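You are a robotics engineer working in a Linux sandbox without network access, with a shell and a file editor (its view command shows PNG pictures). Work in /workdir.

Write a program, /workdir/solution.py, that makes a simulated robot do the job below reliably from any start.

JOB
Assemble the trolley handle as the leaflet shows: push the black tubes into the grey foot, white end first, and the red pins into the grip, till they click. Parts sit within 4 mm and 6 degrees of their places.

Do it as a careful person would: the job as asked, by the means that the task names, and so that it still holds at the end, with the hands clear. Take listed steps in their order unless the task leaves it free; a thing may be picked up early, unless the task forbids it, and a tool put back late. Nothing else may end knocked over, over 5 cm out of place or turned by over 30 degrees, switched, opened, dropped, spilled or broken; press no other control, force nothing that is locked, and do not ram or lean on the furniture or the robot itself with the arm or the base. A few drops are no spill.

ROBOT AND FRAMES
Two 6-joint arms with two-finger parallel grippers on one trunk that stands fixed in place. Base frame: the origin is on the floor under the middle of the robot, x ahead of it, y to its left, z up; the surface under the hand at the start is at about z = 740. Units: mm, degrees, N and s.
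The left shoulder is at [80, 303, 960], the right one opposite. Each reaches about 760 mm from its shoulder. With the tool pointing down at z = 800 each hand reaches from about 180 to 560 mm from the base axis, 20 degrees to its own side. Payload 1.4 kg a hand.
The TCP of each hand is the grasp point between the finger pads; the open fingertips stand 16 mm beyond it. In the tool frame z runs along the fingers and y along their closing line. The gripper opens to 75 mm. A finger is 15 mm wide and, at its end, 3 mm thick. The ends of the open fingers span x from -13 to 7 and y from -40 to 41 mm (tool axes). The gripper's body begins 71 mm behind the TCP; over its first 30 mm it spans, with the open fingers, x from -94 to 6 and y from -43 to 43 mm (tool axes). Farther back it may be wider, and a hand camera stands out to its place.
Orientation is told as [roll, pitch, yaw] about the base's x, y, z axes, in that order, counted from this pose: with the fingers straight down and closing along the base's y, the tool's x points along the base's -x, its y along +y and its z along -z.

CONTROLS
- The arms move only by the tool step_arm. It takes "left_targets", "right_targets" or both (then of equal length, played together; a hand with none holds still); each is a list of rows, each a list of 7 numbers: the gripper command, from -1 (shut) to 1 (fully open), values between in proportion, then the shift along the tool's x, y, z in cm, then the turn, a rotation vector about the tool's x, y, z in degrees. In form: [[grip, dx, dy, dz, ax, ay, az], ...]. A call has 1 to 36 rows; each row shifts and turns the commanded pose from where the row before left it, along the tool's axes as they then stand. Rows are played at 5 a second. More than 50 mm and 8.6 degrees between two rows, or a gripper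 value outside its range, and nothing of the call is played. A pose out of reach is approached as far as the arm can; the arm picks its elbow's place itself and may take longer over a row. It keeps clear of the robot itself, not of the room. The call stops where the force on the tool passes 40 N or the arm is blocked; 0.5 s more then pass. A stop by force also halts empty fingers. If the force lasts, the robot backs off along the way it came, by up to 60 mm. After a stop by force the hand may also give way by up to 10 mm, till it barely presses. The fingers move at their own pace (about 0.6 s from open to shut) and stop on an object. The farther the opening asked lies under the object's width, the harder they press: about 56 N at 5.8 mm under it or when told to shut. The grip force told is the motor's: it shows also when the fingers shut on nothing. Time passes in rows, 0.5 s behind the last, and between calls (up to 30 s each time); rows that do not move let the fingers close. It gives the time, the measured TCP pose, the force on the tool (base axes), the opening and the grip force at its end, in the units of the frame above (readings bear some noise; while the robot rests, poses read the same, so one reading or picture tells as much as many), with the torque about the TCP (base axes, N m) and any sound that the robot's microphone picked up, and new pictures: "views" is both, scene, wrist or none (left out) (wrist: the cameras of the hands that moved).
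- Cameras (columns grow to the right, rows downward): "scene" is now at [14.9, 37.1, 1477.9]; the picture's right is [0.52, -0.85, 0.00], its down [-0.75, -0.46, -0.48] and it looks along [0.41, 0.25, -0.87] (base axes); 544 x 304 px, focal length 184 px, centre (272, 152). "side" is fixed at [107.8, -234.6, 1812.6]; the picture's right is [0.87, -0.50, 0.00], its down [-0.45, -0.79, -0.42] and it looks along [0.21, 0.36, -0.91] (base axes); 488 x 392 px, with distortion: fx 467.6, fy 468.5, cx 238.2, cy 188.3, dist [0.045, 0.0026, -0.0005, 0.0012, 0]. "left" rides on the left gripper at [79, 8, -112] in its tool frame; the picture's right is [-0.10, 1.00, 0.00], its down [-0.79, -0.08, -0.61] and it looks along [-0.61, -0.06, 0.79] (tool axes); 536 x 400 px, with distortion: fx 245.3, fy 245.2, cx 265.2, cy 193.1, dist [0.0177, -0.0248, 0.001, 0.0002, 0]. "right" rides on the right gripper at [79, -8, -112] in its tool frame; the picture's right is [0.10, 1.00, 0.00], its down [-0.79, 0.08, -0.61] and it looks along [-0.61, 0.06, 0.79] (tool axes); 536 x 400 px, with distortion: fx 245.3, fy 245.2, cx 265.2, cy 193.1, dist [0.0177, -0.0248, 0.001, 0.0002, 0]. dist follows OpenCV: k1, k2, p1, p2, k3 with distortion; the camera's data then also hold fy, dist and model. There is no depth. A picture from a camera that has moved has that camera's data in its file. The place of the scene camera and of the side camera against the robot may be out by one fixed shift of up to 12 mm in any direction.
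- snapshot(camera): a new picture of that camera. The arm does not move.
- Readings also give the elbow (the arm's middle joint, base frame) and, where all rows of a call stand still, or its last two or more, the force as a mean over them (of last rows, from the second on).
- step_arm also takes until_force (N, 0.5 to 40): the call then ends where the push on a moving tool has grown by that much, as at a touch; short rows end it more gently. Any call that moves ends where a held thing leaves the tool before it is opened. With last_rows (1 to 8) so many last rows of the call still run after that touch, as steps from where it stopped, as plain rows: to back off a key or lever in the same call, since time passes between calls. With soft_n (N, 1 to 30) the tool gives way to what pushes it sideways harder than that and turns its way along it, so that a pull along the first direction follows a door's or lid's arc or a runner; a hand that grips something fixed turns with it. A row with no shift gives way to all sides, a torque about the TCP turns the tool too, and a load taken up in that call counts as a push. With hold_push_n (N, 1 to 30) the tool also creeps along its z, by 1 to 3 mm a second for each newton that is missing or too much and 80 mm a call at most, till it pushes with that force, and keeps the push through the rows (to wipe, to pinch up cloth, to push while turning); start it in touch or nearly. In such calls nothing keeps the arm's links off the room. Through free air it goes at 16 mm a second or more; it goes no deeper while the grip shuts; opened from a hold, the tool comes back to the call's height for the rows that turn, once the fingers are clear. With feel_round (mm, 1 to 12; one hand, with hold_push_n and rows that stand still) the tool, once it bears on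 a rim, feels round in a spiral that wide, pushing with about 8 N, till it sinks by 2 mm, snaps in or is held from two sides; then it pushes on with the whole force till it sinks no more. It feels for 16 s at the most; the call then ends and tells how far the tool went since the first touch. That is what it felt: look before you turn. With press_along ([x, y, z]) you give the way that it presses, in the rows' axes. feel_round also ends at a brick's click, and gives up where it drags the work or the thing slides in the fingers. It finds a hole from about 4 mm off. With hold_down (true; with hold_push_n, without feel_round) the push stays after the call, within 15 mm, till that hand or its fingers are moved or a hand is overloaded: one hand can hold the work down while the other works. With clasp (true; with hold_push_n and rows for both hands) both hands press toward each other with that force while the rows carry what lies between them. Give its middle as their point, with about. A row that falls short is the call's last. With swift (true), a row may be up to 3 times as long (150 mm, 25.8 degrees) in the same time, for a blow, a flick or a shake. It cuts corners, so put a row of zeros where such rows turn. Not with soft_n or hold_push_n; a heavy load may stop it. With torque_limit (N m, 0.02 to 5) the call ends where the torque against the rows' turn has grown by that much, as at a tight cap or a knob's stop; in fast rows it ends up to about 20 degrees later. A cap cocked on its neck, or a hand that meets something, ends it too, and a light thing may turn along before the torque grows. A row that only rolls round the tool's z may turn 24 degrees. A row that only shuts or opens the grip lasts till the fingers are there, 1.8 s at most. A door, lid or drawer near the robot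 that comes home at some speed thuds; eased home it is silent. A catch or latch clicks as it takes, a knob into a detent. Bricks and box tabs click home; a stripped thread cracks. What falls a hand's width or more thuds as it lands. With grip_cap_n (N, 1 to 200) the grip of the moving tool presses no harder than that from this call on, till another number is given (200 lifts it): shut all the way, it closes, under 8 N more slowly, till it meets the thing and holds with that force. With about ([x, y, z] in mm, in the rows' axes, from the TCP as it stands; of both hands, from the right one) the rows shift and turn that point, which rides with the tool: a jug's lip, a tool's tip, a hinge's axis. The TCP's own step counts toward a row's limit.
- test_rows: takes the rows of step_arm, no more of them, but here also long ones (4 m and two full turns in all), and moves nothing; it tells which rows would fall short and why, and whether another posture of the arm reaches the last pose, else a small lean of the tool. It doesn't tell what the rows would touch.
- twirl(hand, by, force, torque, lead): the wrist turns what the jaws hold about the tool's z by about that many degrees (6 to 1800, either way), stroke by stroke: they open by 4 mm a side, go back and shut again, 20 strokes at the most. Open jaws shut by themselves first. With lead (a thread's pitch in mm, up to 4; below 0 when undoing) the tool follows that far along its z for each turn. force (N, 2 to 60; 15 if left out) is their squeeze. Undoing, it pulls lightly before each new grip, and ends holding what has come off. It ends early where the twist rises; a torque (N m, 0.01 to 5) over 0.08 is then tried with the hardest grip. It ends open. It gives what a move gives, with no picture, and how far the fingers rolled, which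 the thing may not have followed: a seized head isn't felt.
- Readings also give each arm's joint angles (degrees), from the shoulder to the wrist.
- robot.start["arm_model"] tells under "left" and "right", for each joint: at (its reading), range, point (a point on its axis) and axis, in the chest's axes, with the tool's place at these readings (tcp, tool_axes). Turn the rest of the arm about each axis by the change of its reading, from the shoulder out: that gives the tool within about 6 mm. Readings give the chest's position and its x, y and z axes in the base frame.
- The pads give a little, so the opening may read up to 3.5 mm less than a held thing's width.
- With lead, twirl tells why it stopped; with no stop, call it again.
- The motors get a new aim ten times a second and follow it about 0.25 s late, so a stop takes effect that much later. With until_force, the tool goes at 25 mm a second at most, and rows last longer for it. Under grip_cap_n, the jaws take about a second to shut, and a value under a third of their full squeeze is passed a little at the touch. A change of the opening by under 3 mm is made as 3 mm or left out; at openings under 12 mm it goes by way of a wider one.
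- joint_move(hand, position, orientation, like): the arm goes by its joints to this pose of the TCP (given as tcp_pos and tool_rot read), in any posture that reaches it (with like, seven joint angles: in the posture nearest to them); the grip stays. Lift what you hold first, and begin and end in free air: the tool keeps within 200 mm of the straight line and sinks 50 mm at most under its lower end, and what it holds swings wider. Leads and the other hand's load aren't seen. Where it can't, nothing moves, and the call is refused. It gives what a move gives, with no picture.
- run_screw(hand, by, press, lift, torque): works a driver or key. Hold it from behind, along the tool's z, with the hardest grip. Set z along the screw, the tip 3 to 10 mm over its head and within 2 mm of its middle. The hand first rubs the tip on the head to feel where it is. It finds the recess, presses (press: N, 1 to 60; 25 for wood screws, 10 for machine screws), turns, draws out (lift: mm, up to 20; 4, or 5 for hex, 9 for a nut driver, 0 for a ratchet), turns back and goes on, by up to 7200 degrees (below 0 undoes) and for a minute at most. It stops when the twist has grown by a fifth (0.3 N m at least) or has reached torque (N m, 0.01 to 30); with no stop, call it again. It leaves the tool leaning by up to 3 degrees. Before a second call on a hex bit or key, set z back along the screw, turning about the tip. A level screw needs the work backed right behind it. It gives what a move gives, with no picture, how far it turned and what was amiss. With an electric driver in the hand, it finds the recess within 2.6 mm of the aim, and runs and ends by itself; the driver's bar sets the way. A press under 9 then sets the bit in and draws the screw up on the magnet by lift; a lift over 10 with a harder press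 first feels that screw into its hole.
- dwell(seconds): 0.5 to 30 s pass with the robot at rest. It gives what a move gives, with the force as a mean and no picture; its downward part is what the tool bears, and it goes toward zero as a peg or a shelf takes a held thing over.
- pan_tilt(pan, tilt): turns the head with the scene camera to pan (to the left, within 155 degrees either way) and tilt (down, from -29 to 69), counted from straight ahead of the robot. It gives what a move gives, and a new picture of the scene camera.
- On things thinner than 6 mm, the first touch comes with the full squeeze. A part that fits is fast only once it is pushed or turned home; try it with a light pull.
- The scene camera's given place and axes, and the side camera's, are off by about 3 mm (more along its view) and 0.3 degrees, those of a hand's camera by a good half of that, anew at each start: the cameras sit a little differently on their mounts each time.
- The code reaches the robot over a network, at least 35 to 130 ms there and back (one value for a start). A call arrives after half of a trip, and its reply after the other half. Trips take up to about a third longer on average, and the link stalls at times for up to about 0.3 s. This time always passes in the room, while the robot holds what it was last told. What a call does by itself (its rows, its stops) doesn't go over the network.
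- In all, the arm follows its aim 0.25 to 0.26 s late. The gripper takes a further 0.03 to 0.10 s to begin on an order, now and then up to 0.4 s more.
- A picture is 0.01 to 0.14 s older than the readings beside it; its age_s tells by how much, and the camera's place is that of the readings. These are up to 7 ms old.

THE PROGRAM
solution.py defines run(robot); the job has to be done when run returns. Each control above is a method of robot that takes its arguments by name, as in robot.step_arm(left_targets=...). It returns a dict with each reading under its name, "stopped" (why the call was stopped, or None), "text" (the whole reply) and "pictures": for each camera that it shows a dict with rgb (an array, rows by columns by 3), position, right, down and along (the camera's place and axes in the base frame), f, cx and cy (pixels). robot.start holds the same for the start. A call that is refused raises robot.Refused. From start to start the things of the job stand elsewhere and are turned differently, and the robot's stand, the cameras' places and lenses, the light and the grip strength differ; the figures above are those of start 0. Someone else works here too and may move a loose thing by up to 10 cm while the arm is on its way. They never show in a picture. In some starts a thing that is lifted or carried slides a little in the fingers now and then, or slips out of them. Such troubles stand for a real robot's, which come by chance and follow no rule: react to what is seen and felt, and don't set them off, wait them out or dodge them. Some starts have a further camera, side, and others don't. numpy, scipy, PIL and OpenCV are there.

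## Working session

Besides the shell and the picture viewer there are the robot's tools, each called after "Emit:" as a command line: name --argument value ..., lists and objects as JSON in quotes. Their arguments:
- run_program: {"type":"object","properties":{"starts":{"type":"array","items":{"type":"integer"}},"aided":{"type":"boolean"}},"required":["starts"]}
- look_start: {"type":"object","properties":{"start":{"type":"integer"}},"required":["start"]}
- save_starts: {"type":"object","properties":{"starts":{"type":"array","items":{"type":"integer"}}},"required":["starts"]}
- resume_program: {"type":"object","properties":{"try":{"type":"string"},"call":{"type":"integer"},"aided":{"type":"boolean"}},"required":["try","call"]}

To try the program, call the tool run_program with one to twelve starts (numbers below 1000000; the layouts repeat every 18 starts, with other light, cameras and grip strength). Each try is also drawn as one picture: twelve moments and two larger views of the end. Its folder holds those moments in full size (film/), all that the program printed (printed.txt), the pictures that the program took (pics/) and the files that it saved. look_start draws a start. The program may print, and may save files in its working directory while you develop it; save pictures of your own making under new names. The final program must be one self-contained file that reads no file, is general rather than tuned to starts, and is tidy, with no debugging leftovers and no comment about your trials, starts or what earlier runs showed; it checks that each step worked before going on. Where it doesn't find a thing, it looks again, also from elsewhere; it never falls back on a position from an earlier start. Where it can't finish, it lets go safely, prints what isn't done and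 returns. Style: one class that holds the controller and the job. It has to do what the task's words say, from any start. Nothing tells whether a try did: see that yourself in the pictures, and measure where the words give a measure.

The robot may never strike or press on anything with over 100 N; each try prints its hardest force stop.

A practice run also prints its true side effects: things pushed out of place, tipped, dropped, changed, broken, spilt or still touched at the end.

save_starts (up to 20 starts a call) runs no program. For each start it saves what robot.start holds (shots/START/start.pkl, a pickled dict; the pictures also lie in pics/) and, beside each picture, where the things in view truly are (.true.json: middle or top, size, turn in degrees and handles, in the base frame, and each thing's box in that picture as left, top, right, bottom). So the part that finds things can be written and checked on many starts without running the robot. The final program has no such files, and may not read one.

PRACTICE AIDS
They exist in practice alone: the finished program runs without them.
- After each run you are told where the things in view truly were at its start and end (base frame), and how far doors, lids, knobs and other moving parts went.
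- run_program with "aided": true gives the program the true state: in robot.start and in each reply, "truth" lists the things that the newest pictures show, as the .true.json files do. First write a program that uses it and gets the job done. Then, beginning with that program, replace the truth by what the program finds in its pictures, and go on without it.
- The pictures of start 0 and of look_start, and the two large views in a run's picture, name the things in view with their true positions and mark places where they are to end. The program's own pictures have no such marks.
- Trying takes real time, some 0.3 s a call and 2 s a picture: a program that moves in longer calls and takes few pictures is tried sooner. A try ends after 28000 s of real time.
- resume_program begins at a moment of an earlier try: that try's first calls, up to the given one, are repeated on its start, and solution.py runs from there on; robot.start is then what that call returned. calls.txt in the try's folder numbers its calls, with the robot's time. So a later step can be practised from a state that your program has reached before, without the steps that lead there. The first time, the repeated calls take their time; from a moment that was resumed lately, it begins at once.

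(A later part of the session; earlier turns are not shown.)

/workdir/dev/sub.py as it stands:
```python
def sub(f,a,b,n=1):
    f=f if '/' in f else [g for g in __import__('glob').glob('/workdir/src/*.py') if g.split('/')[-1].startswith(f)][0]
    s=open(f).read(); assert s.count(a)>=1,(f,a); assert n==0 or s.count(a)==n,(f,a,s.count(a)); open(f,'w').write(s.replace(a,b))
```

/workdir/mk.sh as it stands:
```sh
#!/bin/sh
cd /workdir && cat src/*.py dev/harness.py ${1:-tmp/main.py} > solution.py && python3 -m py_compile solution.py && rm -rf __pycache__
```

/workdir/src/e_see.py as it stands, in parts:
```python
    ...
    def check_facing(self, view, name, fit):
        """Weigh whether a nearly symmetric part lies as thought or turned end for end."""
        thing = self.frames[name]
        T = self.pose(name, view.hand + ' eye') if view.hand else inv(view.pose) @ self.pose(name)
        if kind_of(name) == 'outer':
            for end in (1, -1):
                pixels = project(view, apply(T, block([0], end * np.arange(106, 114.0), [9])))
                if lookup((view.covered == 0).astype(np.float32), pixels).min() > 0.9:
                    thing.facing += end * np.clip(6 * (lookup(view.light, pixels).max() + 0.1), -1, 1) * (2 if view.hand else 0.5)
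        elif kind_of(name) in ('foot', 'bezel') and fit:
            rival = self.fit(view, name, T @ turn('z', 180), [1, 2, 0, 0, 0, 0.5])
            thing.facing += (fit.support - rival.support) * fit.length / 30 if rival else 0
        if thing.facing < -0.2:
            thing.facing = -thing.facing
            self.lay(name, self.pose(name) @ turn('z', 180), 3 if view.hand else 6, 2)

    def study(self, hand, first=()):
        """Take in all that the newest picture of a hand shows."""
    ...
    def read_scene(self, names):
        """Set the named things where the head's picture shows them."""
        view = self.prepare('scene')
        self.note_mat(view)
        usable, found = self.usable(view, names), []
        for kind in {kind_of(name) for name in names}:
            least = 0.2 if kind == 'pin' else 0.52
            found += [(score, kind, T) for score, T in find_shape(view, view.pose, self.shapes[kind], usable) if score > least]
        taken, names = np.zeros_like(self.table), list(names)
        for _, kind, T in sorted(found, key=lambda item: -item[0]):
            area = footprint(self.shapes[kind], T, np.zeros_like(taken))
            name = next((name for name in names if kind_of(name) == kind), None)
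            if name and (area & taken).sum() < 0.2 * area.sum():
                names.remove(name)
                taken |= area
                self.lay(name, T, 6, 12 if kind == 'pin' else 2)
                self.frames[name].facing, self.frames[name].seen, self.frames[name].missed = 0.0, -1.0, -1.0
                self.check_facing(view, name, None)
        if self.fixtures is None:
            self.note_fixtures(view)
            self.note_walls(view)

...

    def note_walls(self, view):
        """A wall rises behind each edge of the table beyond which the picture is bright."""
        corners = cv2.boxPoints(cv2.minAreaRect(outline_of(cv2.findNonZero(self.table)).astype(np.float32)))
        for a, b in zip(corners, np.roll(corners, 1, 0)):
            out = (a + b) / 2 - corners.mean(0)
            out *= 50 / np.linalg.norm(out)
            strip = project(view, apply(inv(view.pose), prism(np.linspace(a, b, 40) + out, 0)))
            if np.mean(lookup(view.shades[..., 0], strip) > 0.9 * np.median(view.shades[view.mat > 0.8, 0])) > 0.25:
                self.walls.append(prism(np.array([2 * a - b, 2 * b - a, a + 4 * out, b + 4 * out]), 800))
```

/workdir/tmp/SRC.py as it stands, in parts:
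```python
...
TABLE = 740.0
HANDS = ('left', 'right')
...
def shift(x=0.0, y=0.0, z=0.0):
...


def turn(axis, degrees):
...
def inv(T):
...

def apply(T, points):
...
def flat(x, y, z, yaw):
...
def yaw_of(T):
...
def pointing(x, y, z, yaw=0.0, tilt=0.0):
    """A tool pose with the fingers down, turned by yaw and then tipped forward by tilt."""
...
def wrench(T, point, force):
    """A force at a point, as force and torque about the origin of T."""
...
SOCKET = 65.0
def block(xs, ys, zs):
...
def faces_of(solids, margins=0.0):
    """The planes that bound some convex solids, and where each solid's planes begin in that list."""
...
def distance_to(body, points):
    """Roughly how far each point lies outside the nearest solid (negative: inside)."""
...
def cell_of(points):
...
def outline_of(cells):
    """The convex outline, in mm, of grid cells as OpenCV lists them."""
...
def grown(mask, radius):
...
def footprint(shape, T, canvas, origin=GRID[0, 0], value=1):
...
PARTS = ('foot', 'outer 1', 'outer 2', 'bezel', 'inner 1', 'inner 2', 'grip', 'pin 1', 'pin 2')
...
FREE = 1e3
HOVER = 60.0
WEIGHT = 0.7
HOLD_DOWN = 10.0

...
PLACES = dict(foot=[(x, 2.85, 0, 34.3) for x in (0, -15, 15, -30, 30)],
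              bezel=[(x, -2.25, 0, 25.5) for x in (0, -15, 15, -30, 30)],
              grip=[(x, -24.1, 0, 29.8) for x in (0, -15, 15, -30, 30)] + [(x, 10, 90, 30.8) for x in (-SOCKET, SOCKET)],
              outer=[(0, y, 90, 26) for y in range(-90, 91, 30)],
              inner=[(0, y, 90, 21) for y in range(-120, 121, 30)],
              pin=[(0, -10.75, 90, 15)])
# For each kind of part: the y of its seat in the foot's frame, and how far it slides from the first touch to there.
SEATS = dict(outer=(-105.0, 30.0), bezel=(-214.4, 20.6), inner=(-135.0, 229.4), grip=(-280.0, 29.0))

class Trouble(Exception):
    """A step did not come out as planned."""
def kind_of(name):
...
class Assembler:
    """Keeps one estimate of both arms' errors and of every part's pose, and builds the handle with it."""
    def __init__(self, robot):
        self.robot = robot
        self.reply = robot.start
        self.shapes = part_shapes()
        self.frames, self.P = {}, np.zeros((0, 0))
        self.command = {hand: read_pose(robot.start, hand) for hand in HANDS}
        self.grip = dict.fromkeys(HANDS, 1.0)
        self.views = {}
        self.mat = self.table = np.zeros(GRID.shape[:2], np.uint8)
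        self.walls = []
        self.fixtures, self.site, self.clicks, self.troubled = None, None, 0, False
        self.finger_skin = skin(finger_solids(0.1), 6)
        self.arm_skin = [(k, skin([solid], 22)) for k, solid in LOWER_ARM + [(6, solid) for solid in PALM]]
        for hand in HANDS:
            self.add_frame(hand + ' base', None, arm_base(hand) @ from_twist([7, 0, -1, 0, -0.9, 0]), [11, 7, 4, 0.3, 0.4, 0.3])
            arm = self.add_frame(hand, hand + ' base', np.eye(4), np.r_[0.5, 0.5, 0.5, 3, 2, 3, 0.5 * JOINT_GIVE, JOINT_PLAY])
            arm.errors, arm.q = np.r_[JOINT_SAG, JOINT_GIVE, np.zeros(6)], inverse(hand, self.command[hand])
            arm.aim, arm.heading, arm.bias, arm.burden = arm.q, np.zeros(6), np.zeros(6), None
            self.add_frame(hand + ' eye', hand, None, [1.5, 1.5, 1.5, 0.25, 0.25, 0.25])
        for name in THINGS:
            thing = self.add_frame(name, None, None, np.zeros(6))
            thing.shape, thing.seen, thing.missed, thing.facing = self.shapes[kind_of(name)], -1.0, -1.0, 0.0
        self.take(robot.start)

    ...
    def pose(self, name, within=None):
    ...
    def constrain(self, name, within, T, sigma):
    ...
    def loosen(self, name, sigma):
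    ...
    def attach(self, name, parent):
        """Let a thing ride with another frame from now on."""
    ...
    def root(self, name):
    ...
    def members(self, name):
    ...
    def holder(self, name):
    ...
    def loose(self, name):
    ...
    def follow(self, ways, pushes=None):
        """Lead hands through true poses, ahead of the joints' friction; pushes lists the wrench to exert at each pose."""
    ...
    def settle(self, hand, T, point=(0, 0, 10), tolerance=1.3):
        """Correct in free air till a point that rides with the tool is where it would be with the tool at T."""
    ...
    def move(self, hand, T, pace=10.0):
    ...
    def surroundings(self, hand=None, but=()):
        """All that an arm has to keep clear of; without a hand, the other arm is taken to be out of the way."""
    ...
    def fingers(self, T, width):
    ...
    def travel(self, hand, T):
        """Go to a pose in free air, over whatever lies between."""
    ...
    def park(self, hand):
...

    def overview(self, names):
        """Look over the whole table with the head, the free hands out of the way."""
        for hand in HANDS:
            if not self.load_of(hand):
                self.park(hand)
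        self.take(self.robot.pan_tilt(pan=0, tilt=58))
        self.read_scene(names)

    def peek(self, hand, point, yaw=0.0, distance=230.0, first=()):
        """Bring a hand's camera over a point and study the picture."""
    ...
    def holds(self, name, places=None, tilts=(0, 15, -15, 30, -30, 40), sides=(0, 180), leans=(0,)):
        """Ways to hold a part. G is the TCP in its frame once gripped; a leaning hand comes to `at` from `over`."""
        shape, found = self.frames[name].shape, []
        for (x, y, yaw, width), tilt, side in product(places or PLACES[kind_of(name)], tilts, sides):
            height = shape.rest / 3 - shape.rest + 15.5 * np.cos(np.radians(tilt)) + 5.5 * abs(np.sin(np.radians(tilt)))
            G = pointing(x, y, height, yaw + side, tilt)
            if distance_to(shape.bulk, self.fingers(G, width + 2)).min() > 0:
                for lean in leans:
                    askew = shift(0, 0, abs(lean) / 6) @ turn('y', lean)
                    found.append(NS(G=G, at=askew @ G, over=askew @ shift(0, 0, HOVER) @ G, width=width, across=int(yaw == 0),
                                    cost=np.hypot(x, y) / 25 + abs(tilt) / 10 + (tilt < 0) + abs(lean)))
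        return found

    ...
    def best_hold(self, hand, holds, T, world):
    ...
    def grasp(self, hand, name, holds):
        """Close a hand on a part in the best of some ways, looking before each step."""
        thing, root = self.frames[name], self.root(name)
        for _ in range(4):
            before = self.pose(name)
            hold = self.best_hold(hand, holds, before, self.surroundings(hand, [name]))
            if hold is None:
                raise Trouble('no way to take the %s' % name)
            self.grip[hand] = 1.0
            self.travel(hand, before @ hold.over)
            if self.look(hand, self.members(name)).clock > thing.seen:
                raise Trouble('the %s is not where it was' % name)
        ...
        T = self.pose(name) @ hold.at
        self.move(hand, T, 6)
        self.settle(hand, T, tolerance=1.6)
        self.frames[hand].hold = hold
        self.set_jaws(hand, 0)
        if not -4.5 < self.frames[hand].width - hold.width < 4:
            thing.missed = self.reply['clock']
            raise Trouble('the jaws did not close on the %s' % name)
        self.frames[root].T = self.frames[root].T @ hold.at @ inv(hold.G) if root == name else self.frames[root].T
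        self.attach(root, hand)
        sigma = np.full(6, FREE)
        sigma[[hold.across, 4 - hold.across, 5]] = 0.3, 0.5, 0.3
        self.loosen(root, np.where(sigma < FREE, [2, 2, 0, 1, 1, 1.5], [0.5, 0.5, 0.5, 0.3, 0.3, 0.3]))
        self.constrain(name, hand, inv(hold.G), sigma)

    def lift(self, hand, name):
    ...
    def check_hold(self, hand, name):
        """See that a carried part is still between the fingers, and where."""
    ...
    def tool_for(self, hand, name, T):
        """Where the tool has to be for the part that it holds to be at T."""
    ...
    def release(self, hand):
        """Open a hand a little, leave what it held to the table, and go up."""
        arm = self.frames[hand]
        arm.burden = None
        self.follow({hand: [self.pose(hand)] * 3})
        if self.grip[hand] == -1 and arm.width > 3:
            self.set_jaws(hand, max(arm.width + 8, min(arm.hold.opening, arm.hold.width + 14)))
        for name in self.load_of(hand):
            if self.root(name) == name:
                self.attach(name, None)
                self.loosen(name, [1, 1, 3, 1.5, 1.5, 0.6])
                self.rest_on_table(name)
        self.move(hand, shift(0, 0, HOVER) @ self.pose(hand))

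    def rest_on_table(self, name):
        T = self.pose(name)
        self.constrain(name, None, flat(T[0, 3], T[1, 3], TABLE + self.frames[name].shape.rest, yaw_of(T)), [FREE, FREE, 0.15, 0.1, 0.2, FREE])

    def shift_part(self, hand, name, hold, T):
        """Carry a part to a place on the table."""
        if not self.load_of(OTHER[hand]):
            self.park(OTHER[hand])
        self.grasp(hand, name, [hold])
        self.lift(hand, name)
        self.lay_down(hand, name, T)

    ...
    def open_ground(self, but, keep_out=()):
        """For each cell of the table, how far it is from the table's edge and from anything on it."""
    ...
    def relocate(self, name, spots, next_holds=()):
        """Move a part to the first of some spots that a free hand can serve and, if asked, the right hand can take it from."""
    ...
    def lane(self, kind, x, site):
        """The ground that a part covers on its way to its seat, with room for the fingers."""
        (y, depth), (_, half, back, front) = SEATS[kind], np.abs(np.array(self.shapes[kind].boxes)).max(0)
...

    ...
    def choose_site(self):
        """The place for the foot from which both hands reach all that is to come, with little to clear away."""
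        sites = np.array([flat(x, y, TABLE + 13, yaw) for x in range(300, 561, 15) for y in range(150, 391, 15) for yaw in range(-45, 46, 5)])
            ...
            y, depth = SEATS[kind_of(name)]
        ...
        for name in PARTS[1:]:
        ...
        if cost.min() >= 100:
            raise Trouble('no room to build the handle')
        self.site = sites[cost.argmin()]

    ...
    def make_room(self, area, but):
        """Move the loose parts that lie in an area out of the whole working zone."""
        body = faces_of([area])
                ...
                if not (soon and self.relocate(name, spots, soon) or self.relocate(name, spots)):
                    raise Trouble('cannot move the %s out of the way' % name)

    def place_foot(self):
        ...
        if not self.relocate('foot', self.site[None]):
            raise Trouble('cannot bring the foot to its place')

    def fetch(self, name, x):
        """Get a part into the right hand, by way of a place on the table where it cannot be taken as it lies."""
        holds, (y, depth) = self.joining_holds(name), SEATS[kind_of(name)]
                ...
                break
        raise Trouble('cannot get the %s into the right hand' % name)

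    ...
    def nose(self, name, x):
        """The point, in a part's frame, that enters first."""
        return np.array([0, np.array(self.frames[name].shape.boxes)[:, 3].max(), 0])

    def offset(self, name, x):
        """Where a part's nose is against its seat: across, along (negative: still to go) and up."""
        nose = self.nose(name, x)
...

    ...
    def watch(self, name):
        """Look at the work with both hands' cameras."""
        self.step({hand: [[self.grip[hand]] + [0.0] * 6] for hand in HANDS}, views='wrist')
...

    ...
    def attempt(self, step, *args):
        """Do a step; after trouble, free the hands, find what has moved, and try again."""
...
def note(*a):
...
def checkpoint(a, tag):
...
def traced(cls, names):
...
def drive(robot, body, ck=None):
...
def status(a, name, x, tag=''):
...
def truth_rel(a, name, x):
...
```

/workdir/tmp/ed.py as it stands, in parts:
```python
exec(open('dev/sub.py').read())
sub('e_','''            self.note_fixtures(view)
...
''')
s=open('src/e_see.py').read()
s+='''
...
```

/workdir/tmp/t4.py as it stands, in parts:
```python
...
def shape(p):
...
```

```bash
cd /workdir && python3 - <<'EOF'
exec(open('dev/sub.py').read())
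s=open('src/e_see.py').read()
s=s[:s.index('    def note_walls')]+'''    def note_walls(self):
        """The bench stands in a corner: walls rise behind its far and left edges, and furniture adjoins its right one."""
        middle, size, yaw = cv2.minAreaRect(outline_of(cv2.findNonZero(self.table)).astype(np.float32))
        yaw += 90 * (size[0] > size[1])
        bench = flat(*middle, TABLE, yaw + 180 * (turn('z', yaw)[:2, 0] @ middle < 0))
        depth, width = min(size) / 2, max(size) / 2
        self.walls = [apply(bench, block(*box)) for box in (((depth, depth + 200), (-1500, 1500), (0, 800)),
                                                            ((-1500, 1500), (width, width + 200), (0, 800)),
                                                            ((-depth, depth), (-width - 200, -width), (0, 100)))]
'''
open('src/e_see.py','w').write(s)
sub('e_','self.note_walls(view)','self.note_walls()')
EOF
cat > src/h_job.py <<'EOF'

    # ---- where to build

    def lane(self, kind, x, site):
        """The ground that a part covers on its way to its seat, with room for the fingers."""
        (y, depth), (_, half, back, front) = SEATS[kind], np.abs(np.array(self.shapes[kind].boxes)).max(0)
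        return apply(site, block((x - half - 22, x + half + 22), (y - depth - back - 45, y + front), (-13, 13)))

    def zone(self, site):
        return [apply(site, block((-110, 110), (-530, 60), (-13, 13)))]

    def joining_holds(self, name, deep=False):
        """How the right hand holds a part to put it on: tubes from behind, with the camera looking along them."""
        kind = kind_of(name)
        if kind in ('bezel', 'grip'):
            return self.holds(name, PLACES[kind][:3], (0, 15, -15), (0,))
        if kind == 'pin':
            return self.holds(name, None, (48,), (0,)) + self.holds(name, None, (-35,), (180,))
        ys = (-90, -70, -45) if kind == 'outer' else (-120,) if deep else (15, -15, 45, -45)
        holds = self.holds(name, [(0, y, 90, PLACES[kind][0][3]) for y in ys], (38, 30, 20, 10), (0,))
        for number, hold in enumerate(holds):
            hold.cost = 2 * (number // 4) + number % 4
        return holds

    def choose_site(self):
        """The place for the foot from which both hands reach all that is to come, with little to clear away."""
        sites = np.array([flat(x, y, TABLE + 13, yaw) for x in range(300, 561, 15) for y in range(150, 391, 15) for yaw in range(-45, 46, 5)])
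        spare = np.min([self.spare('left', sites @ pointing(x, 3, 7)) for x in (-30, 30)], 0)
        for name, xs in (('outer 1', (-SOCKET, SOCKET)), ('inner 1', (-SOCKET, SOCKET)), ('bezel', (0,)), ('grip', (0,))):
            y, depth = SEATS[kind_of(name)]
            for x, (gap, deep) in product(xs, ((0, True), (depth + 25, False))):
                G = shift(x, y - gap, 30) @ np.array([hold.G for hold in self.joining_holds(name, deep)[:3]])
                spare = np.minimum(spare, self.spare('right', sites[:, None] @ G).max(1))
        points = np.array([(x, y, 0, 1) for x in range(-95, 96, 19) for y in range(-515, 46, 14)]).T
        cells = cell_of(np.swapaxes(sites @ points, 1, 2))
        room = self.open_ground(PARTS)[cells].min(1)
        cost = np.maximum(25 - spare, 0) / 4 + np.maximum(35 - room, 0) / 8 + np.maximum(370 - sites[:, 0, 3], 0) / 25 + 100 * ((spare < 5) | (room < 10))
        for name in PARTS[1:]:
            cost += grown(footprint(self.frames[name].shape, self.pose(name), np.zeros_like(self.table)), 6)[cells].max(1)
        if cost.min() >= 100:
            raise Trouble('no room to build the handle')
        self.site = sites[cost.argmin()]

    def make_room(self, area, but):
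        """Move the loose parts that lie in an area out of the whole working zone."""
        body = faces_of([area])
        for name in PARTS[1:]:
            if self.loose(name) and name not in but and distance_to(body, apply(self.pose(name), self.frames[name].shape.skin)).min() < 0:
                T = self.pose(name)
                near = flat(T[0, 3], T[1, 3], 0, yaw_of(self.site) if kind_of(name) != 'pin' else -45)
                spots = self.spots(name, near, self.zone(self.site))
                soon = self.joining_holds(name) if kind_of(name) in ('inner', 'grip', 'pin') else ()
                if not (soon and self.relocate(name, spots, soon) or self.relocate(name, spots)):
                    raise Trouble('cannot move the %s out of the way' % name)

    def place_foot(self):
        self.make_room(apply(self.site, block((-110, 110), (-45, 60), (-13, 13))), [])
        if not self.relocate('foot', self.site[None]):
            raise Trouble('cannot bring the foot to its place')

    def fetch(self, name, holds, staging):
        """Get a part into the right hand, by way of a place on the table where it cannot be taken as it lies."""
        for _ in range(3):
            if self.best_hold('right', holds, self.pose(name), self.surroundings(None, [name])):
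                self.park('left')
                self.grasp('right', name, holds)
                self.lift('right', name)
                return
            spots = self.spots(name, staging, ())
            if not (self.relocate(name, spots, holds) or self.relocate(name, spots)):
                break
        raise Trouble('cannot get the %s into the right hand' % name)

    # ---- pushing parts together

    def seat(self, name, x, gap=0.0):
        return self.pose('foot') @ shift(x, SEATS[kind_of(name)][0] - gap, 0)

    def nose(self, name):
        """The point, in a part's frame, that enters first."""
        return np.array([0, np.array(self.frames[name].shape.boxes)[:, 3].max(), 0])

    def offset(self, name, x):
        """Where a part's nose is against its seat: across, along (negative: still to go) and up."""
        return apply(inv(self.seat(name, x)) @ self.pose(name), self.nose(name)) - self.nose(name)

    def steady(self, x):
        """Take hold of the foot with the left hand, near the line of the push, and press it to the table."""
        if self.holder('foot') != 'left':
            self.grasp('left', 'foot', self.holds('foot', [(x * share, 2.85, 0, 34.3) for share in (0.46,)], (0, 12, -12), (0,)))
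            anchor = self.frames['left'].anchor = self.pose('left')
            self.follow({'left': [anchor] * 7}, {'left': np.outer([0.2, 0.4, 0.6, 0.8, 1, 1, 1], (0, 0, -HOLD_DOWN, 0, 0, 0))})
            self.loosen('foot', [0.3, 0.3, 1, 0.6, 0.6, 0.2])
            self.rest_on_table('foot')

    def watch(self, name):
        """Look at the work with both hands' cameras."""
        self.step({hand: [[self.grip[hand]] + [0.0] * 6] for hand in HANDS}, views='wrist')
        self.loosen('foot', [0.2, 0.2, 0.2, 0.1, 0.1, 0.1])
        self.loosen(name, [0.1, 0.2, 0.2, 0.2, 0.1, 0.1])
        self.rest_on_table('foot')
        for hand in HANDS:
            self.study(hand, self.members('foot') + [name])

    def aim(self, name, x, gap, aside):
        """Bring the part in the right hand in line with its seat, but for a small offset across and up."""
        for _ in range(4):
            self.watch(name)
            goal = self.seat(name, x, gap) @ shift(aside[0], 0, aside[1])
            corners = self.nose(name) + block((-SOCKET, SOCKET) if x == 0 else [0], [0], [0])
            if np.linalg.norm((apply(inv(goal) @ self.pose(name), corners) - corners) * (1, 0.3, 1), axis=1).max() < 1:
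                break
            T = self.tool_for('right', name, goal)
            self.move('right', T, 4)
            self.settle('right', T, apply(self.pose(name, 'right'), self.nose(name)), 1.0)

    def shove(self, name, x, gap, force, aside=(0, 0)):
        """Lead the part along its line to a gap from its seat, while both hands press against each other and ease off again."""
        line, anchor, start = self.seat(name, x) @ shift(aside[0], 0, aside[1]), self.frames['left'].anchor, -self.offset(name, x)[1]
        point, way = apply(line, self.nose(name)), line[:3, 1] * (1, 1, 0)
        rise = np.linspace(0, 1, int(np.clip(abs(start - gap) / 3, 8, 24)) + 1)[1:]
        forces = force * np.r_[rise, 1, 1, 1, np.linspace(1, 0, 2 + int(abs(force) / 4))[1:]]
        poses = [self.tool_for('right', name, line @ shift(0, -np.interp(k + 1, (0, len(rise)), (start, gap)), 0)) for k in range(len(forces))]
        self.follow({'right': poses, 'left': [anchor] * len(poses)},
                    {'right': [wrench(T, point, force * way) for T, force in zip(poses, forces)],
                     'left': [wrench(anchor, point, -0.6 * force * way) - (0, 0, HOLD_DOWN + 0.4 * abs(force), 0, 0, 0) for force in forces]})

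    def engage(self, name, x):
        """Find the mouth with the part's nose and enter it."""
        depth, high = SEATS[kind_of(name)][1], 1.0 if x == 0 else 0.4
        for across, up in ((0, 0), (0, 0), (0, 1.5), (1.7, 0), (-1.7, 0), (0, -1.5), (1.7, 2), (-1.7, 2)):
            self.aim(name, x, depth + 6, (across, up + high))
            self.shove(name, x, depth - 12, 1, (across, up + high))
            self.watch(name)
            if -self.offset(name, x)[1] < depth - 6:
                self.frames[name].line, self.frames['right'].burden = x, None
                return
            self.shove(name, x, depth + 6, 0)
        raise Trouble('the %s does not find its way in' % name)

    def slide(self, name, x, goal):
        """Push an entered part on to within a gap of its seat, no harder than it takes."""
        force = 2
        while force < 20:
            gap = -self.offset(name, x)[1]
            if gap < goal + 3.5:
                return
            step = min(gap - goal, 45)
            self.shove(name, x, gap - step, force)
            if self.offset(name, x)[1] + gap < step / 2:
                force += 3
        raise Trouble('the %s sticks' % name)

    def push_home(self, name, x):
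        """Press harder each time, till a black tube snaps in or another part goes no farther."""
        clicks, latches = self.clicks, kind_of(name) == 'outer'
        for force in (20, 25, 29, 33, 36) if latches else (8, 13, 18, 24):
            self.shove(name, x, 0, force)
            self.loosen(name, [0.2, 1, 0.5, 0.5, 0.2, 0.2])
            self.watch(name)
            if self.clicks > clicks if latches else self.offset(name, x)[1] > -1.5:
                return
        raise Trouble('the %s does not go home' % name)

    def join(self, name, x):
        """Put a tube, the bezel or the grip in its place."""
        thing, (y, depth) = self.frames[name], SEATS[kind_of(name)]
        if thing.line is None:
            way = self.pose('foot') @ np.array([shift(x, y - depth - 20, HOVER), shift(x, y - depth + 30, 0)])
            self.make_room(self.lane(kind_of(name), x, self.pose('foot')), [name])
            self.fetch(name, [hold for hold in self.joining_holds(name) if self.spare('right', way @ hold.G).min() > 5], self.seat(name, x, depth + 30))
            self.travel('right', self.tool_for('right', name, shift(0, 0, 45) @ self.seat(name, x, depth + 15)))
            self.check_hold('right', name)
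            self.steady(x)
            self.move('right', self.tool_for('right', name, shift(0, 0, 5) @ self.seat(name, x, depth + 15)))
            self.engage(name, x)
            if kind_of(name) == 'inner':
                self.slide(name, x, SEATS['bezel'][0] - 15 - y - self.frames['right'].hold.G[1, 3] + 235 - 200)
                self.release('right')
        if self.holder(name) != 'right':
            self.steady(x)
            self.grasp('right', name, self.joining_holds(name, True))
        self.slide(name, x, 0)
        self.push_home(name, x)
        self.release('right')
        self.release('left')
EOF
python3 - <<'EOF'
exec(open('/workdir/dev/sub.py').read())
# stage-one goal for the inner tube: stop with the fingers 35 mm short of the bezel
sub('h_',"self.slide(name, x, SEATS['bezel'][0] - 15 - y - self.frames['right'].hold.G[1, 3] + 235 - 200)","self.slide(name, x, self.frames['right'].hold.G[1, 3] + y - SEATS['bezel'][0] + 60)")
sub('d_',"thing.shape, thing.seen, thing.missed, thing.facing = self.shapes[kind_of(name)], -1.0, -1.0, 0.0","thing.shape, thing.seen, thing.missed, thing.facing, thing.line = self.shapes[kind_of(name)], -1.0, -1.0, 0.0, None")
sub('d_','HOLD_DOWN = 10.0','HOLD_DOWN = 16.0')
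sub('d_','outer=(-105.0, 30.0), bezel=(-214.4, 20.6)','outer=(-105.5, 29.5), bezel=(-214.9, 20.6)')
sub('g_','''            height = shape.rest / 3 - shape.rest + 15.5 * np.cos(np.radians(tilt)) + 5.5 * abs(np.sin(np.radians(tilt)))
            G = pointing(x, y, height, yaw + side, tilt)
''','''            reach = shape.rest * (0.93 if shape.colour == 'red' else 2 / 3) - 5.5 * abs(np.sin(np.radians(tilt)))
            G = pointing(x, y, 0, yaw + side, tilt) @ shift(0, 0, reach / np.cos(np.radians(tilt)) - 15.5)
''')
sub('g_','''        thing, root = self.frames[name], self.root(name)
''','''        thing = self.frames[name]
''')
sub('g_','''        self.frames[root].T = self.frames[root].T @ hold.at @ inv(hold.G) if root == name else self.frames[root].T
        self.attach(root, hand)
''','''        thing.T = thing.T @ hold.at @ inv(hold.G)
        self.attach(name, hand)
''')
sub('g_','self.loosen(root, np.where','self.loosen(name, np.where')
sub('g_','''            if self.root(name) == name:
                self.attach(name, None)
''','''            if self.root(name) == name and self.frames[name].line is not None:
                self.leave_in_line(name)
            elif self.root(name) == name:
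                self.attach(name, None)
''')
sub('g_','''    def rest_on_table(self, name):
        T = self.pose(name)
        self.constrain(name, None, flat(T[0, 3], T[1, 3], TABLE + self.frames[name].shape.rest, yaw_of(T)), [FREE, FREE, 0.15, 0.1, 0.2, FREE])
''','''    def leave_in_line(self, name):
        """An entered part rides with the foot, and only its depth is open."""
        self.attach(name, 'foot')
        self.loosen(name, [1.5, 0.5, 1.5, 1, 1, 1])
        self.constrain(name, 'foot', shift(self.frames[name].line, self.pose(name, 'foot')[1, 3], 0), [0.3, FREE, 0.3, 0.2, 0.3, 0.15])

    def rest_on_table(self, name):
        """A thing lies flat; the foot tips forward onto its tubes' ends while neither a hand nor the bezel holds them up."""
        T, kinds = self.pose(name), [kind_of(member) for member in self.members(name)]
        sag = 1.15 * (kinds[-1] == 'outer' and name == 'foot' and not self.holder(name))
        T = flat(T[0, 3], T[1, 3], TABLE + self.frames[name].shape.rest + sag / 3, yaw_of(T)) @ turn('x', sag)
        self.constrain(name, None, T, [FREE, FREE, 0.15, 0.15, 0.2, FREE])
''')
EOF
cat > tmp/main.py <<'EOF'
traced(Assembler, ['survey', 'search', 'grasp', 'release', 'shift_part', 'overview', 'fetch', 'recover', 'join', 'engage', 'slide', 'push_home'])
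class Dbg:
    def shove(a, name, x, gap, force, *r):
        _shove(a, name, x, gap, force, *r); status(a, name, x, f'shove {gap:.0f} {force}')
    def watch(a, name):
        _watch(a, name); truth_rel(a, name, 0)
_shove, _watch = Assembler.shove, Assembler.watch
Assembler.shove, Assembler.watch = Dbg.shove, Dbg.watch
def body(a):
    a.attempt(a.survey); checkpoint(a, 'survey')
    a.choose_site(); note('site', a.site[:3, 3], yaw_of(a.site))
    a.attempt(a.place_foot); checkpoint(a, 'foot')
    for kind, xs in (('outer', (-SOCKET, SOCKET)), ('bezel', (0,)), ('inner', (-SOCKET, SOCKET)), ('grip', (0,))):
        for x in xs:
            name = min((n for n in PARTS if kind_of(n) == kind and a.loose(n)), key=lambda n: np.linalg.norm((a.pose(n) - a.seat(n, x, SEATS[kind][1]))[:2, 3]))
            a.attempt(a.join, name, x); checkpoint(a, name.replace(' ', ''))
    a.peek('right', a.pose('grip')[:3, 3])
    for n in PARTS[1:7]: truth_rel(a, n, 0)
def run(robot): drive(robot, body)
EOF
./mk.sh; python3 tmp/t3.py | cut -c1-5 | head -2
```

```text
0 149
1 141
```

Emit:
run_program --starts '[2,3,4,5]' --aided true

```text
start 2: the program ran to its end; ended at 471 s after 310 calls; force stops 0; side effects: th outer1 is still touched; picture: runs/023_start2/film.png
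truly, at the start (base frame, mm): handle foot middle [543.0, 220.0, 753.0], turned 22.0 degrees; guide bezel middle [651.0, 332.0, 753.0], turned 16.0 degrees; inner tube middle [343.0, -202.0, 747.0], turned 4.0 degrees; inner tube middle [511.0, -90.0, 747.0], turned -2.0 degrees; hand grip middle [594.0, -425.0, 753.0], turned 122.0 degrees; outer tube middle [320.0, 194.0, 749.0], turned -2.0 degrees; outer tube middle [409.0, 244.0, 749.0], turned 2.0 degrees; lock pin middle [571.0, -194.0, 748.0], turned -114.0 degrees; lock pin middle [452.0, -325.0, 748.0], turned 159.0 degrees; pin block middle [378.0, -415.0, 750.0], turned -90.0 degrees
truly, at the end (base frame, mm): handle foot middle [458.0, 223.0, 753.0], turned 4.0 degrees; guide bezel middle [651.0, 332.0, 753.0], turned 16.0 degrees; inner tube middle [343.0, -202.0, 747.0], turned 4.0 degrees; inner tube middle [448.0, -522.0, 747.0], turned -10.0 degrees; hand grip middle [594.0, -425.0, 753.0], turned 122.0 degrees; outer tube middle [402.0, 111.0, 751.0], turned 4.0 degrees; outer tube middle [534.0, 78.0, 799.0], turned -176.0 degrees; lock pin middle [571.0, -194.0, 748.0], turned -114.0 degrees; lock pin middle [452.0, -325.0, 748.0], turned 159.0 degrees; leaflet middle [817.0, 43.0, 873.0], turned -103.0 degrees; pin block middle [378.0, -415.0, 750.0], turned -90.0 degrees
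Trouble: the outer 2 has moved
Trouble: no way to take the foot
Trouble: no way to take the foot
Trouble: no way to take the foot
Trouble: no way to take the foot
Trouble: no way to take the foot
Trouble: no way to take the foot
EXC Trouble('no way to take the foot') drive:1674 > body:1706 > attempt:1605 > join:1585 > steady:1501 > grasp:1252

start 3: the program ran to its end; ended at 383 s after 276 calls; force stops 0; side effects: th outer0 is still touched; picture: runs/023_start3/film.png
truly, at the start (base frame, mm): handle foot middle [507.0, 272.0, 753.0], turned 3.0 degrees; guide bezel middle [515.0, 407.0, 753.0], turned -31.0 degrees; inner tube middle [300.0, -167.0, 747.0], turned 6.0 degrees; inner tube middle [480.0, -142.0, 747.0], turned -14.0 degrees; hand grip middle [687.0, -431.0, 753.0], turned 56.0 degrees; outer tube middle [280.0, 231.0, 749.0], turned -6.0 degrees; outer tube middle [344.0, 164.0, 749.0], turned -2.0 degrees; lock pin middle [481.0, -322.0, 748.0], turned -113.0 degrees; lock pin middle [613.0, -303.0, 748.0], turned 116.0 degrees; pin block middle [328.0, -365.0, 750.0], turned -90.0 degrees
truly, at the end (base frame, mm): handle foot middle [494.0, 240.0, 753.0], turned -5.0 degrees; guide bezel middle [515.0, 407.0, 753.0], turned -31.0 degrees; inner tube middle [300.0, -167.0, 747.0], turned 6.0 degrees; inner tube middle [331.0, 147.0, 747.0], turned -5.0 degrees; hand grip middle [687.0, -431.0, 753.0], turned 56.0 degrees; outer tube middle [547.0, 86.0, 801.0], turned -6.0 degrees; outer tube middle [419.0, 139.0, 751.0], turned -5.0 degrees; lock pin middle [481.0, -322.0, 748.0], turned -113.0 degrees; lock pin middle [613.0, -303.0, 748.0], turned 116.0 degrees; leaflet middle [786.0, 107.0, 873.0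], turned -83.0 degrees; pin block middle [328.0, -365.0, 750.0], turned -90.0 degrees
Trouble: no way to take the foot
Trouble: no way to take the foot
Trouble: no way to take the foot
Trouble: no way to take the foot
Trouble: no way to take the foot
Trouble: no way to take the foot
EXC Trouble('no way to take the foot') drive:1674 > body:1706 > attempt:1605 > join:1585 > steady:1501 > grasp:1252

start 4: the program ran to its end; ended at 573 s after 402 calls; force stops 0; side effects: th outer0 is still touched; picture: runs/023_start4/film.png
truly, at the start (base frame, mm): handle foot middle [569.0, 263.0, 753.0], turned 0.0 degrees; guide bezel middle [467.0, 373.0, 753.0], turned 35.0 degrees; inner tube middle [311.0, -28.0, 747.0], turned 2.0 degrees; inner tube middle [474.0, -84.0, 747.0], turned -3.0 degrees; hand grip middle [586.0, -345.0, 753.0], turned -2.0 degrees; outer tube middle [323.0, 251.0, 749.0], turned 6.0 degrees; outer tube middle [405.0, 179.0, 749.0], turned -8.0 degrees; lock pin middle [451.0, -367.0, 748.0], turned -13.0 degrees; lock pin middle [599.0, -72.0, 748.0], turned -10.0 degrees; pin block middle [378.0, -315.0, 750.0], turned -90.0 degrees
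truly, at the end (base frame, mm): handle foot middle [443.0, 268.0, 753.0], turned -1.0 degrees; guide bezel middle [517.0, 372.0, 753.0], turned 0.0 degrees; inner tube middle [311.0, -28.0, 747.0], turned 2.0 degrees; inner tube middle [473.0, -434.0, 747.0], turned -30.0 degrees; hand grip middle [586.0, -345.0, 753.0], turned -2.0 degrees; outer tube middle [507.0, 117.0, 798.0], turned -1.0 degrees; outer tube middle [376.0, 162.0, 751.0], turned -1.0 degrees; lock pin middle [451.0, -367.0, 748.0], turned -13.0 degrees; lock pin middle [599.0, -72.0, 748.0], turned -10.0 degrees; leaflet middle [786.0, 188.0, 873.0], turned -87.0 degrees; pin block middle [378.0, -315.0, 750.0], turned -90.0 degrees
Trouble: no way to take the foot
Trouble: no way to take the foot
Trouble: no way to take the foot
Trouble: no way to take the foot
Trouble: no way to take the foot
Trouble: no way to take the foot
EXC Trouble('no way to take the foot') drive:1674 > body:1706 > attempt:1605 > join:1585 > steady:1501 > grasp:1252

start 5: the program ran to its end; ended at 353 s after 252 calls; force stops 0; side effects: none; picture: runs/023_start5/film.png
truly, at the start (base frame, mm): handle foot middle [463.0, 338.0, 753.0], turned 18.0 degrees; guide bezel middle [390.0, 504.0, 753.0], turned 17.0 degrees; inner tube middle [242.0, -12.0, 747.0], turned 9.0 degrees; inner tube middle [359.0, -69.0, 747.0], turned 10.0 degrees; hand grip middle [443.0, -338.0, 753.0], turned 66.0 degrees; outer tube middle [242.0, 363.0, 749.0], turned 5.0 degrees; outer tube middle [324.0, 217.0, 749.0], turned -2.0 degrees; lock pin middle [476.0, -121.0, 748.0], turned 160.0 degrees; lock pin middle [377.0, 107.0, 748.0], turned -169.0 degrees; pin block middle [278.0, -265.0, 750.0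], turned -90.0 degrees
truly, at the end (base frame, mm): handle foot middle [382.0, 303.0, 753.0], turned -3.0 degrees; guide bezel middle [390.0, 504.0, 753.0], turned 17.0 degrees; inner tube middle [242.0, -12.0, 747.0], turned 9.0 degrees; inner tube middle [550.0, -185.0, 747.0], turned 10.0 degrees; hand grip middle [443.0, -338.0, 753.0], turned 66.0 degrees; outer tube middle [316.0, 225.0, 766.0], turned -3.0 degrees; outer tube middle [545.0, 174.0, 749.0], turned -5.0 degrees; lock pin middle [476.0, -121.0, 748.0], turned 160.0 degrees; lock pin middle [377.0, 107.0, 748.0], turned -169.0 degrees; pin block middle [278.0, -265.0, 750.0], turned -90.0 degrees; leaflet middle [726.0, 74.0, 873.0], turned -100.0 degrees
Trouble: the outer 1 does not go home
Trouble: the foot has moved
Trouble: the foot is not where it was
Trouble: the foot has moved
Trouble: the foot has moved
Trouble: the foot has moved
EXC Trouble('the foot has moved') drive:1674 > body:1706 > attempt:1605 > join:1592 > steady:1501 > grasp:1265
```

```bash
cd /workdir; sed -i 's/^    a.watch(name).*//' /dev/null; for s in 2 5; do sed -n '/CK foot/,$p' runs/023_start$s/notes.txt | cut -c1-170 | head -75; echo; done; grep -h 'snap' runs/023_start[34]/notes.txt | cut -c1-170
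```

```text
CK foot call 93 t 165.6
[93 166s] join outer 1 -65.0
[93 166s] fetch outer 1
[96 170s] grasp right outer 1
[110 190s] grasp left foot
[121 207s] engage outer 1 -65.0
     true [ -63.6 -149.9    6. ] yaw 5.0 4.0 z [749.0, 768.0] [740.0, 766.0] est [ -64.6 -149.8    5.5] sd [0.5, 0.34, 0.44, 0.18, 0.28, 0.18]
     true [ -64.1 -141.9   -1. ] yaw 5.0 4.0 z [743.0, 762.0] [740.0, 766.0] est [ -65.4 -142.    -0.5] sd [0.41, 0.3, 0.41, 0.18, 0.26, 0.16]
shove 18 1 [128] off [  0.8 -16.1  -0.5] rot [-0.1 -0.5 -0.1] FR [-1.3, -0.5, 0.2] FL [-2.2, 0.6, 18.1] w 35.3 25.3
     true [ -63.7 -121.9    0. ] yaw 5.0 4.0 z [744.0, 762.0] [740.0, 766.0] est [ -64.4 -121.7   -0.4] sd [0.35, 0.4, 0.37, 0.19, 0.25, 0.15]
[129 218s] slide outer 1 -65.0 0
shove 0 2 [130] off [ 0.1 -2.6 -2.5] rot [-0.3  0.3 -0.3] FR [-1.0, -2.1, 1.8] FL [-2.2, 0.0, 18.0] w 35.3 25.3
[130 222s] push_home outer 1 -65.0
shove 0 20 [131] off [ 1.2 -3.  -1.1] rot [-0.2 -0.1 -0.1] FR [-2.2, -2.4, 1.3] FL [-1.3, 0.1, 17.4] w 35.3 25.3 heard: snap
     true [ -65.5 -106.7    0. ] yaw 5.0 5.0 z [744.0, 762.0] [740.0, 766.0] est [ -64.8 -109.1   -0.8] sd [0.34, 0.88, 0.4, 0.25, 0.29, 0.16]
[132 227s] release right
[135 232s] release left
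CK outer1 call 138 t 236.9
[138 237s] join outer 2 65.0
[138 237s] shift_part right inner 1
[140 241s] grasp right inner 1
[154 262s] release right
[158 268s] fetch outer 2
[158 268s] shift_part left outer 2
[160 274s] grasp left outer 2
[178 303s] release left
[184 314s] grasp right outer 2
[197 334s] grasp left foot
PRINT Trouble: no way to take the foot
[197 334s] recover
[202 341s] release right
[206 346s] search
[206 346s] join outer 2 65.0
[206 346s] fetch outer 2
[206 346s] grasp right outer 2
[219 361s] grasp left foot
PRINT Trouble: no way to take the foot
[219 361s] recover
[224 367s] release right
[228 373s] search
[228 373s] join outer 2 65.0
[228 373s] fetch outer 2
[228 373s] grasp right outer 2
[243 390s] grasp left foot
PRINT Trouble: no way to take the foot
[243 390s] recover
[248 396s] release right
[252 402s] search
[252 402s] join outer 2 65.0
[252 402s] fetch outer 2
[252 402s] grasp right outer 2
[264 415s] grasp left foot
PRINT Trouble: no way to take the foot
[264 415s] recover
[269 422s] release right
[273 427s] search
[273 427s] join outer 2 65.0
[273 427s] fetch outer 2
[273 427s] grasp right outer 2
[285 441s] grasp left foot
PRINT Trouble: no way to take the foot
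[285 441s] recover
[294 451s] release right
[298 457s] search
[298 457s] join outer 2 65.0
[298 457s] fetch outer 2
[298 457s] grasp right outer 2
[310 471s] grasp left foot
PRINT Trouble: no way to take the foot
PRINT EXC Trouble('no way to take the foot') drive:1674 > body:1706 > attempt:1605 > join:1585 > steady:1501 > grasp:1252
cpu 44
CK end call 310 t 470.6

CK foot call 118 t 146.2
[118 146s] join outer 1 -65.0
[118 146s] shift_part right inner 1
[120 150s] grasp right inner 1
[136 176s] release right
[140 181s] fetch outer 1
[141 181s] grasp right outer 1
[158 205s] grasp left foot
[167 220s] engage outer 1 -65.0
     true [ -65.2 -149.3    6. ] yaw -5.0 -5.0 z [750.0, 769.0] [740.0, 766.0] est [ -63.8 -149.6    6.2] sd [0.52, 0.34, 0.43, 0.19, 0.26, 0.19]
     true [ -65.9 -141.3   -1. ] yaw -6.0 -5.0 z [743.0, 762.0] [740.0, 766.0] est [ -64.8 -141.5   -0.8] sd [0.58, 0.4, 0.43, 0.23, 0.25, 0.22]
     true [ -65.9 -141.3    0. ] yaw -5.0 -5.0 z [744.0, 763.0] [740.0, 766.0] est [ -64.8 -141.4    0.2] sd [0.43, 0.31, 0.43, 0.25, 0.24, 0.18]
shove 18 1 [180] off [  3.5 -30.3 -10.2] rot [-2.   0.7 -1.2] FR [-0.6, -5.0, 0.8] FL [-1.4, 0.6, 17.9] w 35.3 25.5
     true [ -63.5 -135.     1. ] yaw -6.0 -5.0 z [742.0, 765.0] [740.0, 766.0] est [ -61.2 -135.7   -5.4] sd [0.47, 0.43, 0.49, 0.32, 0.26, 0.21]
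shove 36 0 [182] off [  1.1 -35.3  -1.5] rot [-0.5 -0.1 -0.2] FR [0.2, 1.7, -2.1] FL [-1.3, -1.3, 16.9] w 35.3 25.5
     true [ -69.2 -138.6    5. ] yaw -5.0 -5.0 z [743.0, 773.0] [740.0, 766.0] est [ -65.9 -140.7   -0.8] sd [0.6, 0.55, 0.55, 0.38, 0.29, 0.25]
     true [ -67.2 -138.4    7. ] yaw -5.0 -5.0 z [745.0, 776.0] [740.0, 766.0] est [ -64.3 -140.4    1.9] sd [0.52, 0.54, 0.57, 0.43, 0.3, 0.26]
     true [ -66.  -140.3    5. ] yaw -5.0 -5.0 z [743.0, 774.0] [740.0, 766.0] est [ -64.4 -141.4   -0.1] sd [0.61, 0.62, 0.61, 0.47, 0.32, 0.29]
     true [ -66.1 -139.3    6. ] yaw -5.0 -5.0 z [744.0, 774.0] [740.0, 766.0] est [ -64.5 -140.9    0.6] sd [0.53, 0.61, 0.64, 0.51, 0.33, 0.29]
shove 18 1 [197] off [  1.3 -30.1 -11. ] rot [-2.3  1.  -0.3] FR [-0.7, -5.2, 1.8] FL [-1.8, -0.3, 15.9] w 35.3 25.5
     true [ -66.5 -134.3    2. ] yaw -6.0 -5.0 z [740.0, 770.0] [740.0, 766.0] est [ -63.2 -135.6   -6.4] sd [0.61, 0.7, 0.68, 0.55, 0.35, 0.33]
shove 36 0 [199] off [  1.5 -34.5  -3.2] rot [-0.3  0.1 -0.2] FR [1.5, 2.5, -1.6] FL [-2.1, -0.2, 15.3] w 35.3 25.5
     true [ -70.3 -137.6    6. ] yaw -5.0 -5.0 z [740.0, 777.0] [740.0, 766.0] est [ -65.7 -139.8   -2.7] sd [0.72, 0.77, 0.71, 0.59, 0.36, 0.36]
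     true [ -69.1 -139.6   11. ] yaw -5.0 -5.0 z [744.0, 783.0] [740.0, 766.0] est [ -65.1 -141.4    2.4] sd [0.77, 0.82, 0.74, 0.62, 0.38, 0.38]
shove 18 1 [205] off [ -2.9 -14.9   5. ] rot [ 0.2 -0.1  0.2] FR [-1.0, -2.6, 0.8] FL [-1.3, 1.2, 17.5] w 35.3 25.5
     true [ -68.9 -119.5   13. ] yaw -5.0 -5.0 z [746.0, 786.0] [740.0, 766.0] est [ -65.8 -120.9    4.5] sd [0.77, 0.87, 0.76, 0.65, 0.39, 0.41]
[206 275s] slide outer 1 -65.0 0
shove 0 2 [207] off [-0.   1.4  5.8] rot [ 0.7 -0.3 -0. ] FR [0.5, 1.0, 0.7] FL [-0.4, -0.1, 16.4] w 35.3 25.5
[207 278s] push_home outer 1 -65.0
shove 0 20 [208] off [-4.2 16.8 25.4] rot [ 3.1 -1.2 -0.3] FR [0.4, 1.7, 1.9] FL [-1.9, -1.7, 13.6] w 35.3 25.5
     true [-73.5 -87.   19. ] yaw -4.0 -3.0 z [758.0, 786.0] [740.0, 766.0] est [-71.8 -87.2  18.8] sd [0.63, 0.61, 0.37, 0.18, 0.28, 0.28]
shove 0 25 [210] off [-1.4 13.1 26.4] rot [ 3.7 -1.4  1. ] FR [0.6, 0.9, 1.8] FL [-0.4, -2.1, 12.1] w 35.3 25.6
     true [-66.3 -91.6  18. ] yaw -3.0 -3.0 z [756.0, 786.0] [740.0, 766.0] est [-65.3 -91.9  17.9] sd [0.69, 0.64, 0.36, 0.18, 0.27, 0.3]
shove 0 29 [212] off [-2.4 14.1 26.5] rot [ 4.  -1.4  2. ] FR [2.1, 2.8, 0.8] FL [-3.0, -2.3, 12.6] w 35.3 25.6
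     true [-65.1 -95.5  16. ] yaw -3.0 -3.0 z [751.0, 787.0] [740.0, 766.0] est [-63.1 -95.4  15.3] sd [0.39, 0.34, 0.36, 0.18, 0.29, 0.19]
shove 0 33 [214] off [-0.6 23.2 40.3] rot [ 5.5 -2.1  1.2] FR [0.5, 2.2, 1.8] FL [-0.7, -2.9, 12.8] w 35.3 25.8
     true [-64.7 -83.5  22. ] yaw -3.0 -3.0 z [763.0, 786.0] [740.0, 766.0] est [-63.3 -84.2  22. ] sd [0.44, 0.41, 0.35, 0.19, 0.27, 0.21]
shove 0 36 [216] off [ 1.9 21.4 42.5] rot [ 5.7 -2.1  1.1] FR [-0.4, 1.0, 1.9] FL [0.0, -2.6, 12.3] w 35.3 25.6
     true [-61.8 -82.3  22. ] yaw -3.0 -3.0 z [765.0, 785.0] [740.0, 766.0] est [-60.9 -83.5  31.1] sd [0.61, 1.15, 0.67, 0.57, 0.36, 0.33]
PRINT Trouble: the outer 1 does not go home
[217 308s] recover
[217 308s] release right
[220 313s] release left
[223 318s] search
[223 318s] join outer 1 -65.0
[223 318s] grasp left foot
PRINT Trouble: the foot has moved
[228 323s] recover
[228 323s] release left
[230 327s] search
[230 327s] join outer 1 -65.0
[230 327s] grasp left foot
PRINT Trouble: the foot is not where it was
[233 329s] recover
[233 329s] search
[233 329s] join outer 1 -65.0
[233 329s] grasp left foot
PRINT Trouble: the foot has moved
[238 334s] recover
[238 334s] release left
[240 338s] search
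[240 338s] join outer 1 -65.0
[240 338s] grasp left foot
PRINT Trouble: the foot has moved
[245 344s] recover
[245 344s] release left
[247 348s] search
[247 348s] join outer 1 -65.0
[247 348s] grasp left foot
PRINT Trouble: the foot has moved
PRINT EXC Trouble('the foot has moved') drive:1674 > body:1706 > attempt:1605 > join:1592 > steady:1501 > grasp:1265
cpu 42
CK end call 252 t 352.6

shove 0 20 [104] off [ 2.1 -3.3 -3.7] rot [-0.7 -0.2 -0.4] FR [-1.2, -1.9, 2.7] FL [0.6, 0.0, 15.4] w 35.5 25.4 heard: snap
shove 0 20 [212] off [-0.1 -1.6  0.5] rot [-0.2  0.8  0.2] FR [-1.6, -1.2, 0.6] FL [-1.6, -0.8, 14.0] w 35.2 25.3 heard: snapsed: couldn't edit /dev/null: not a regular file
```

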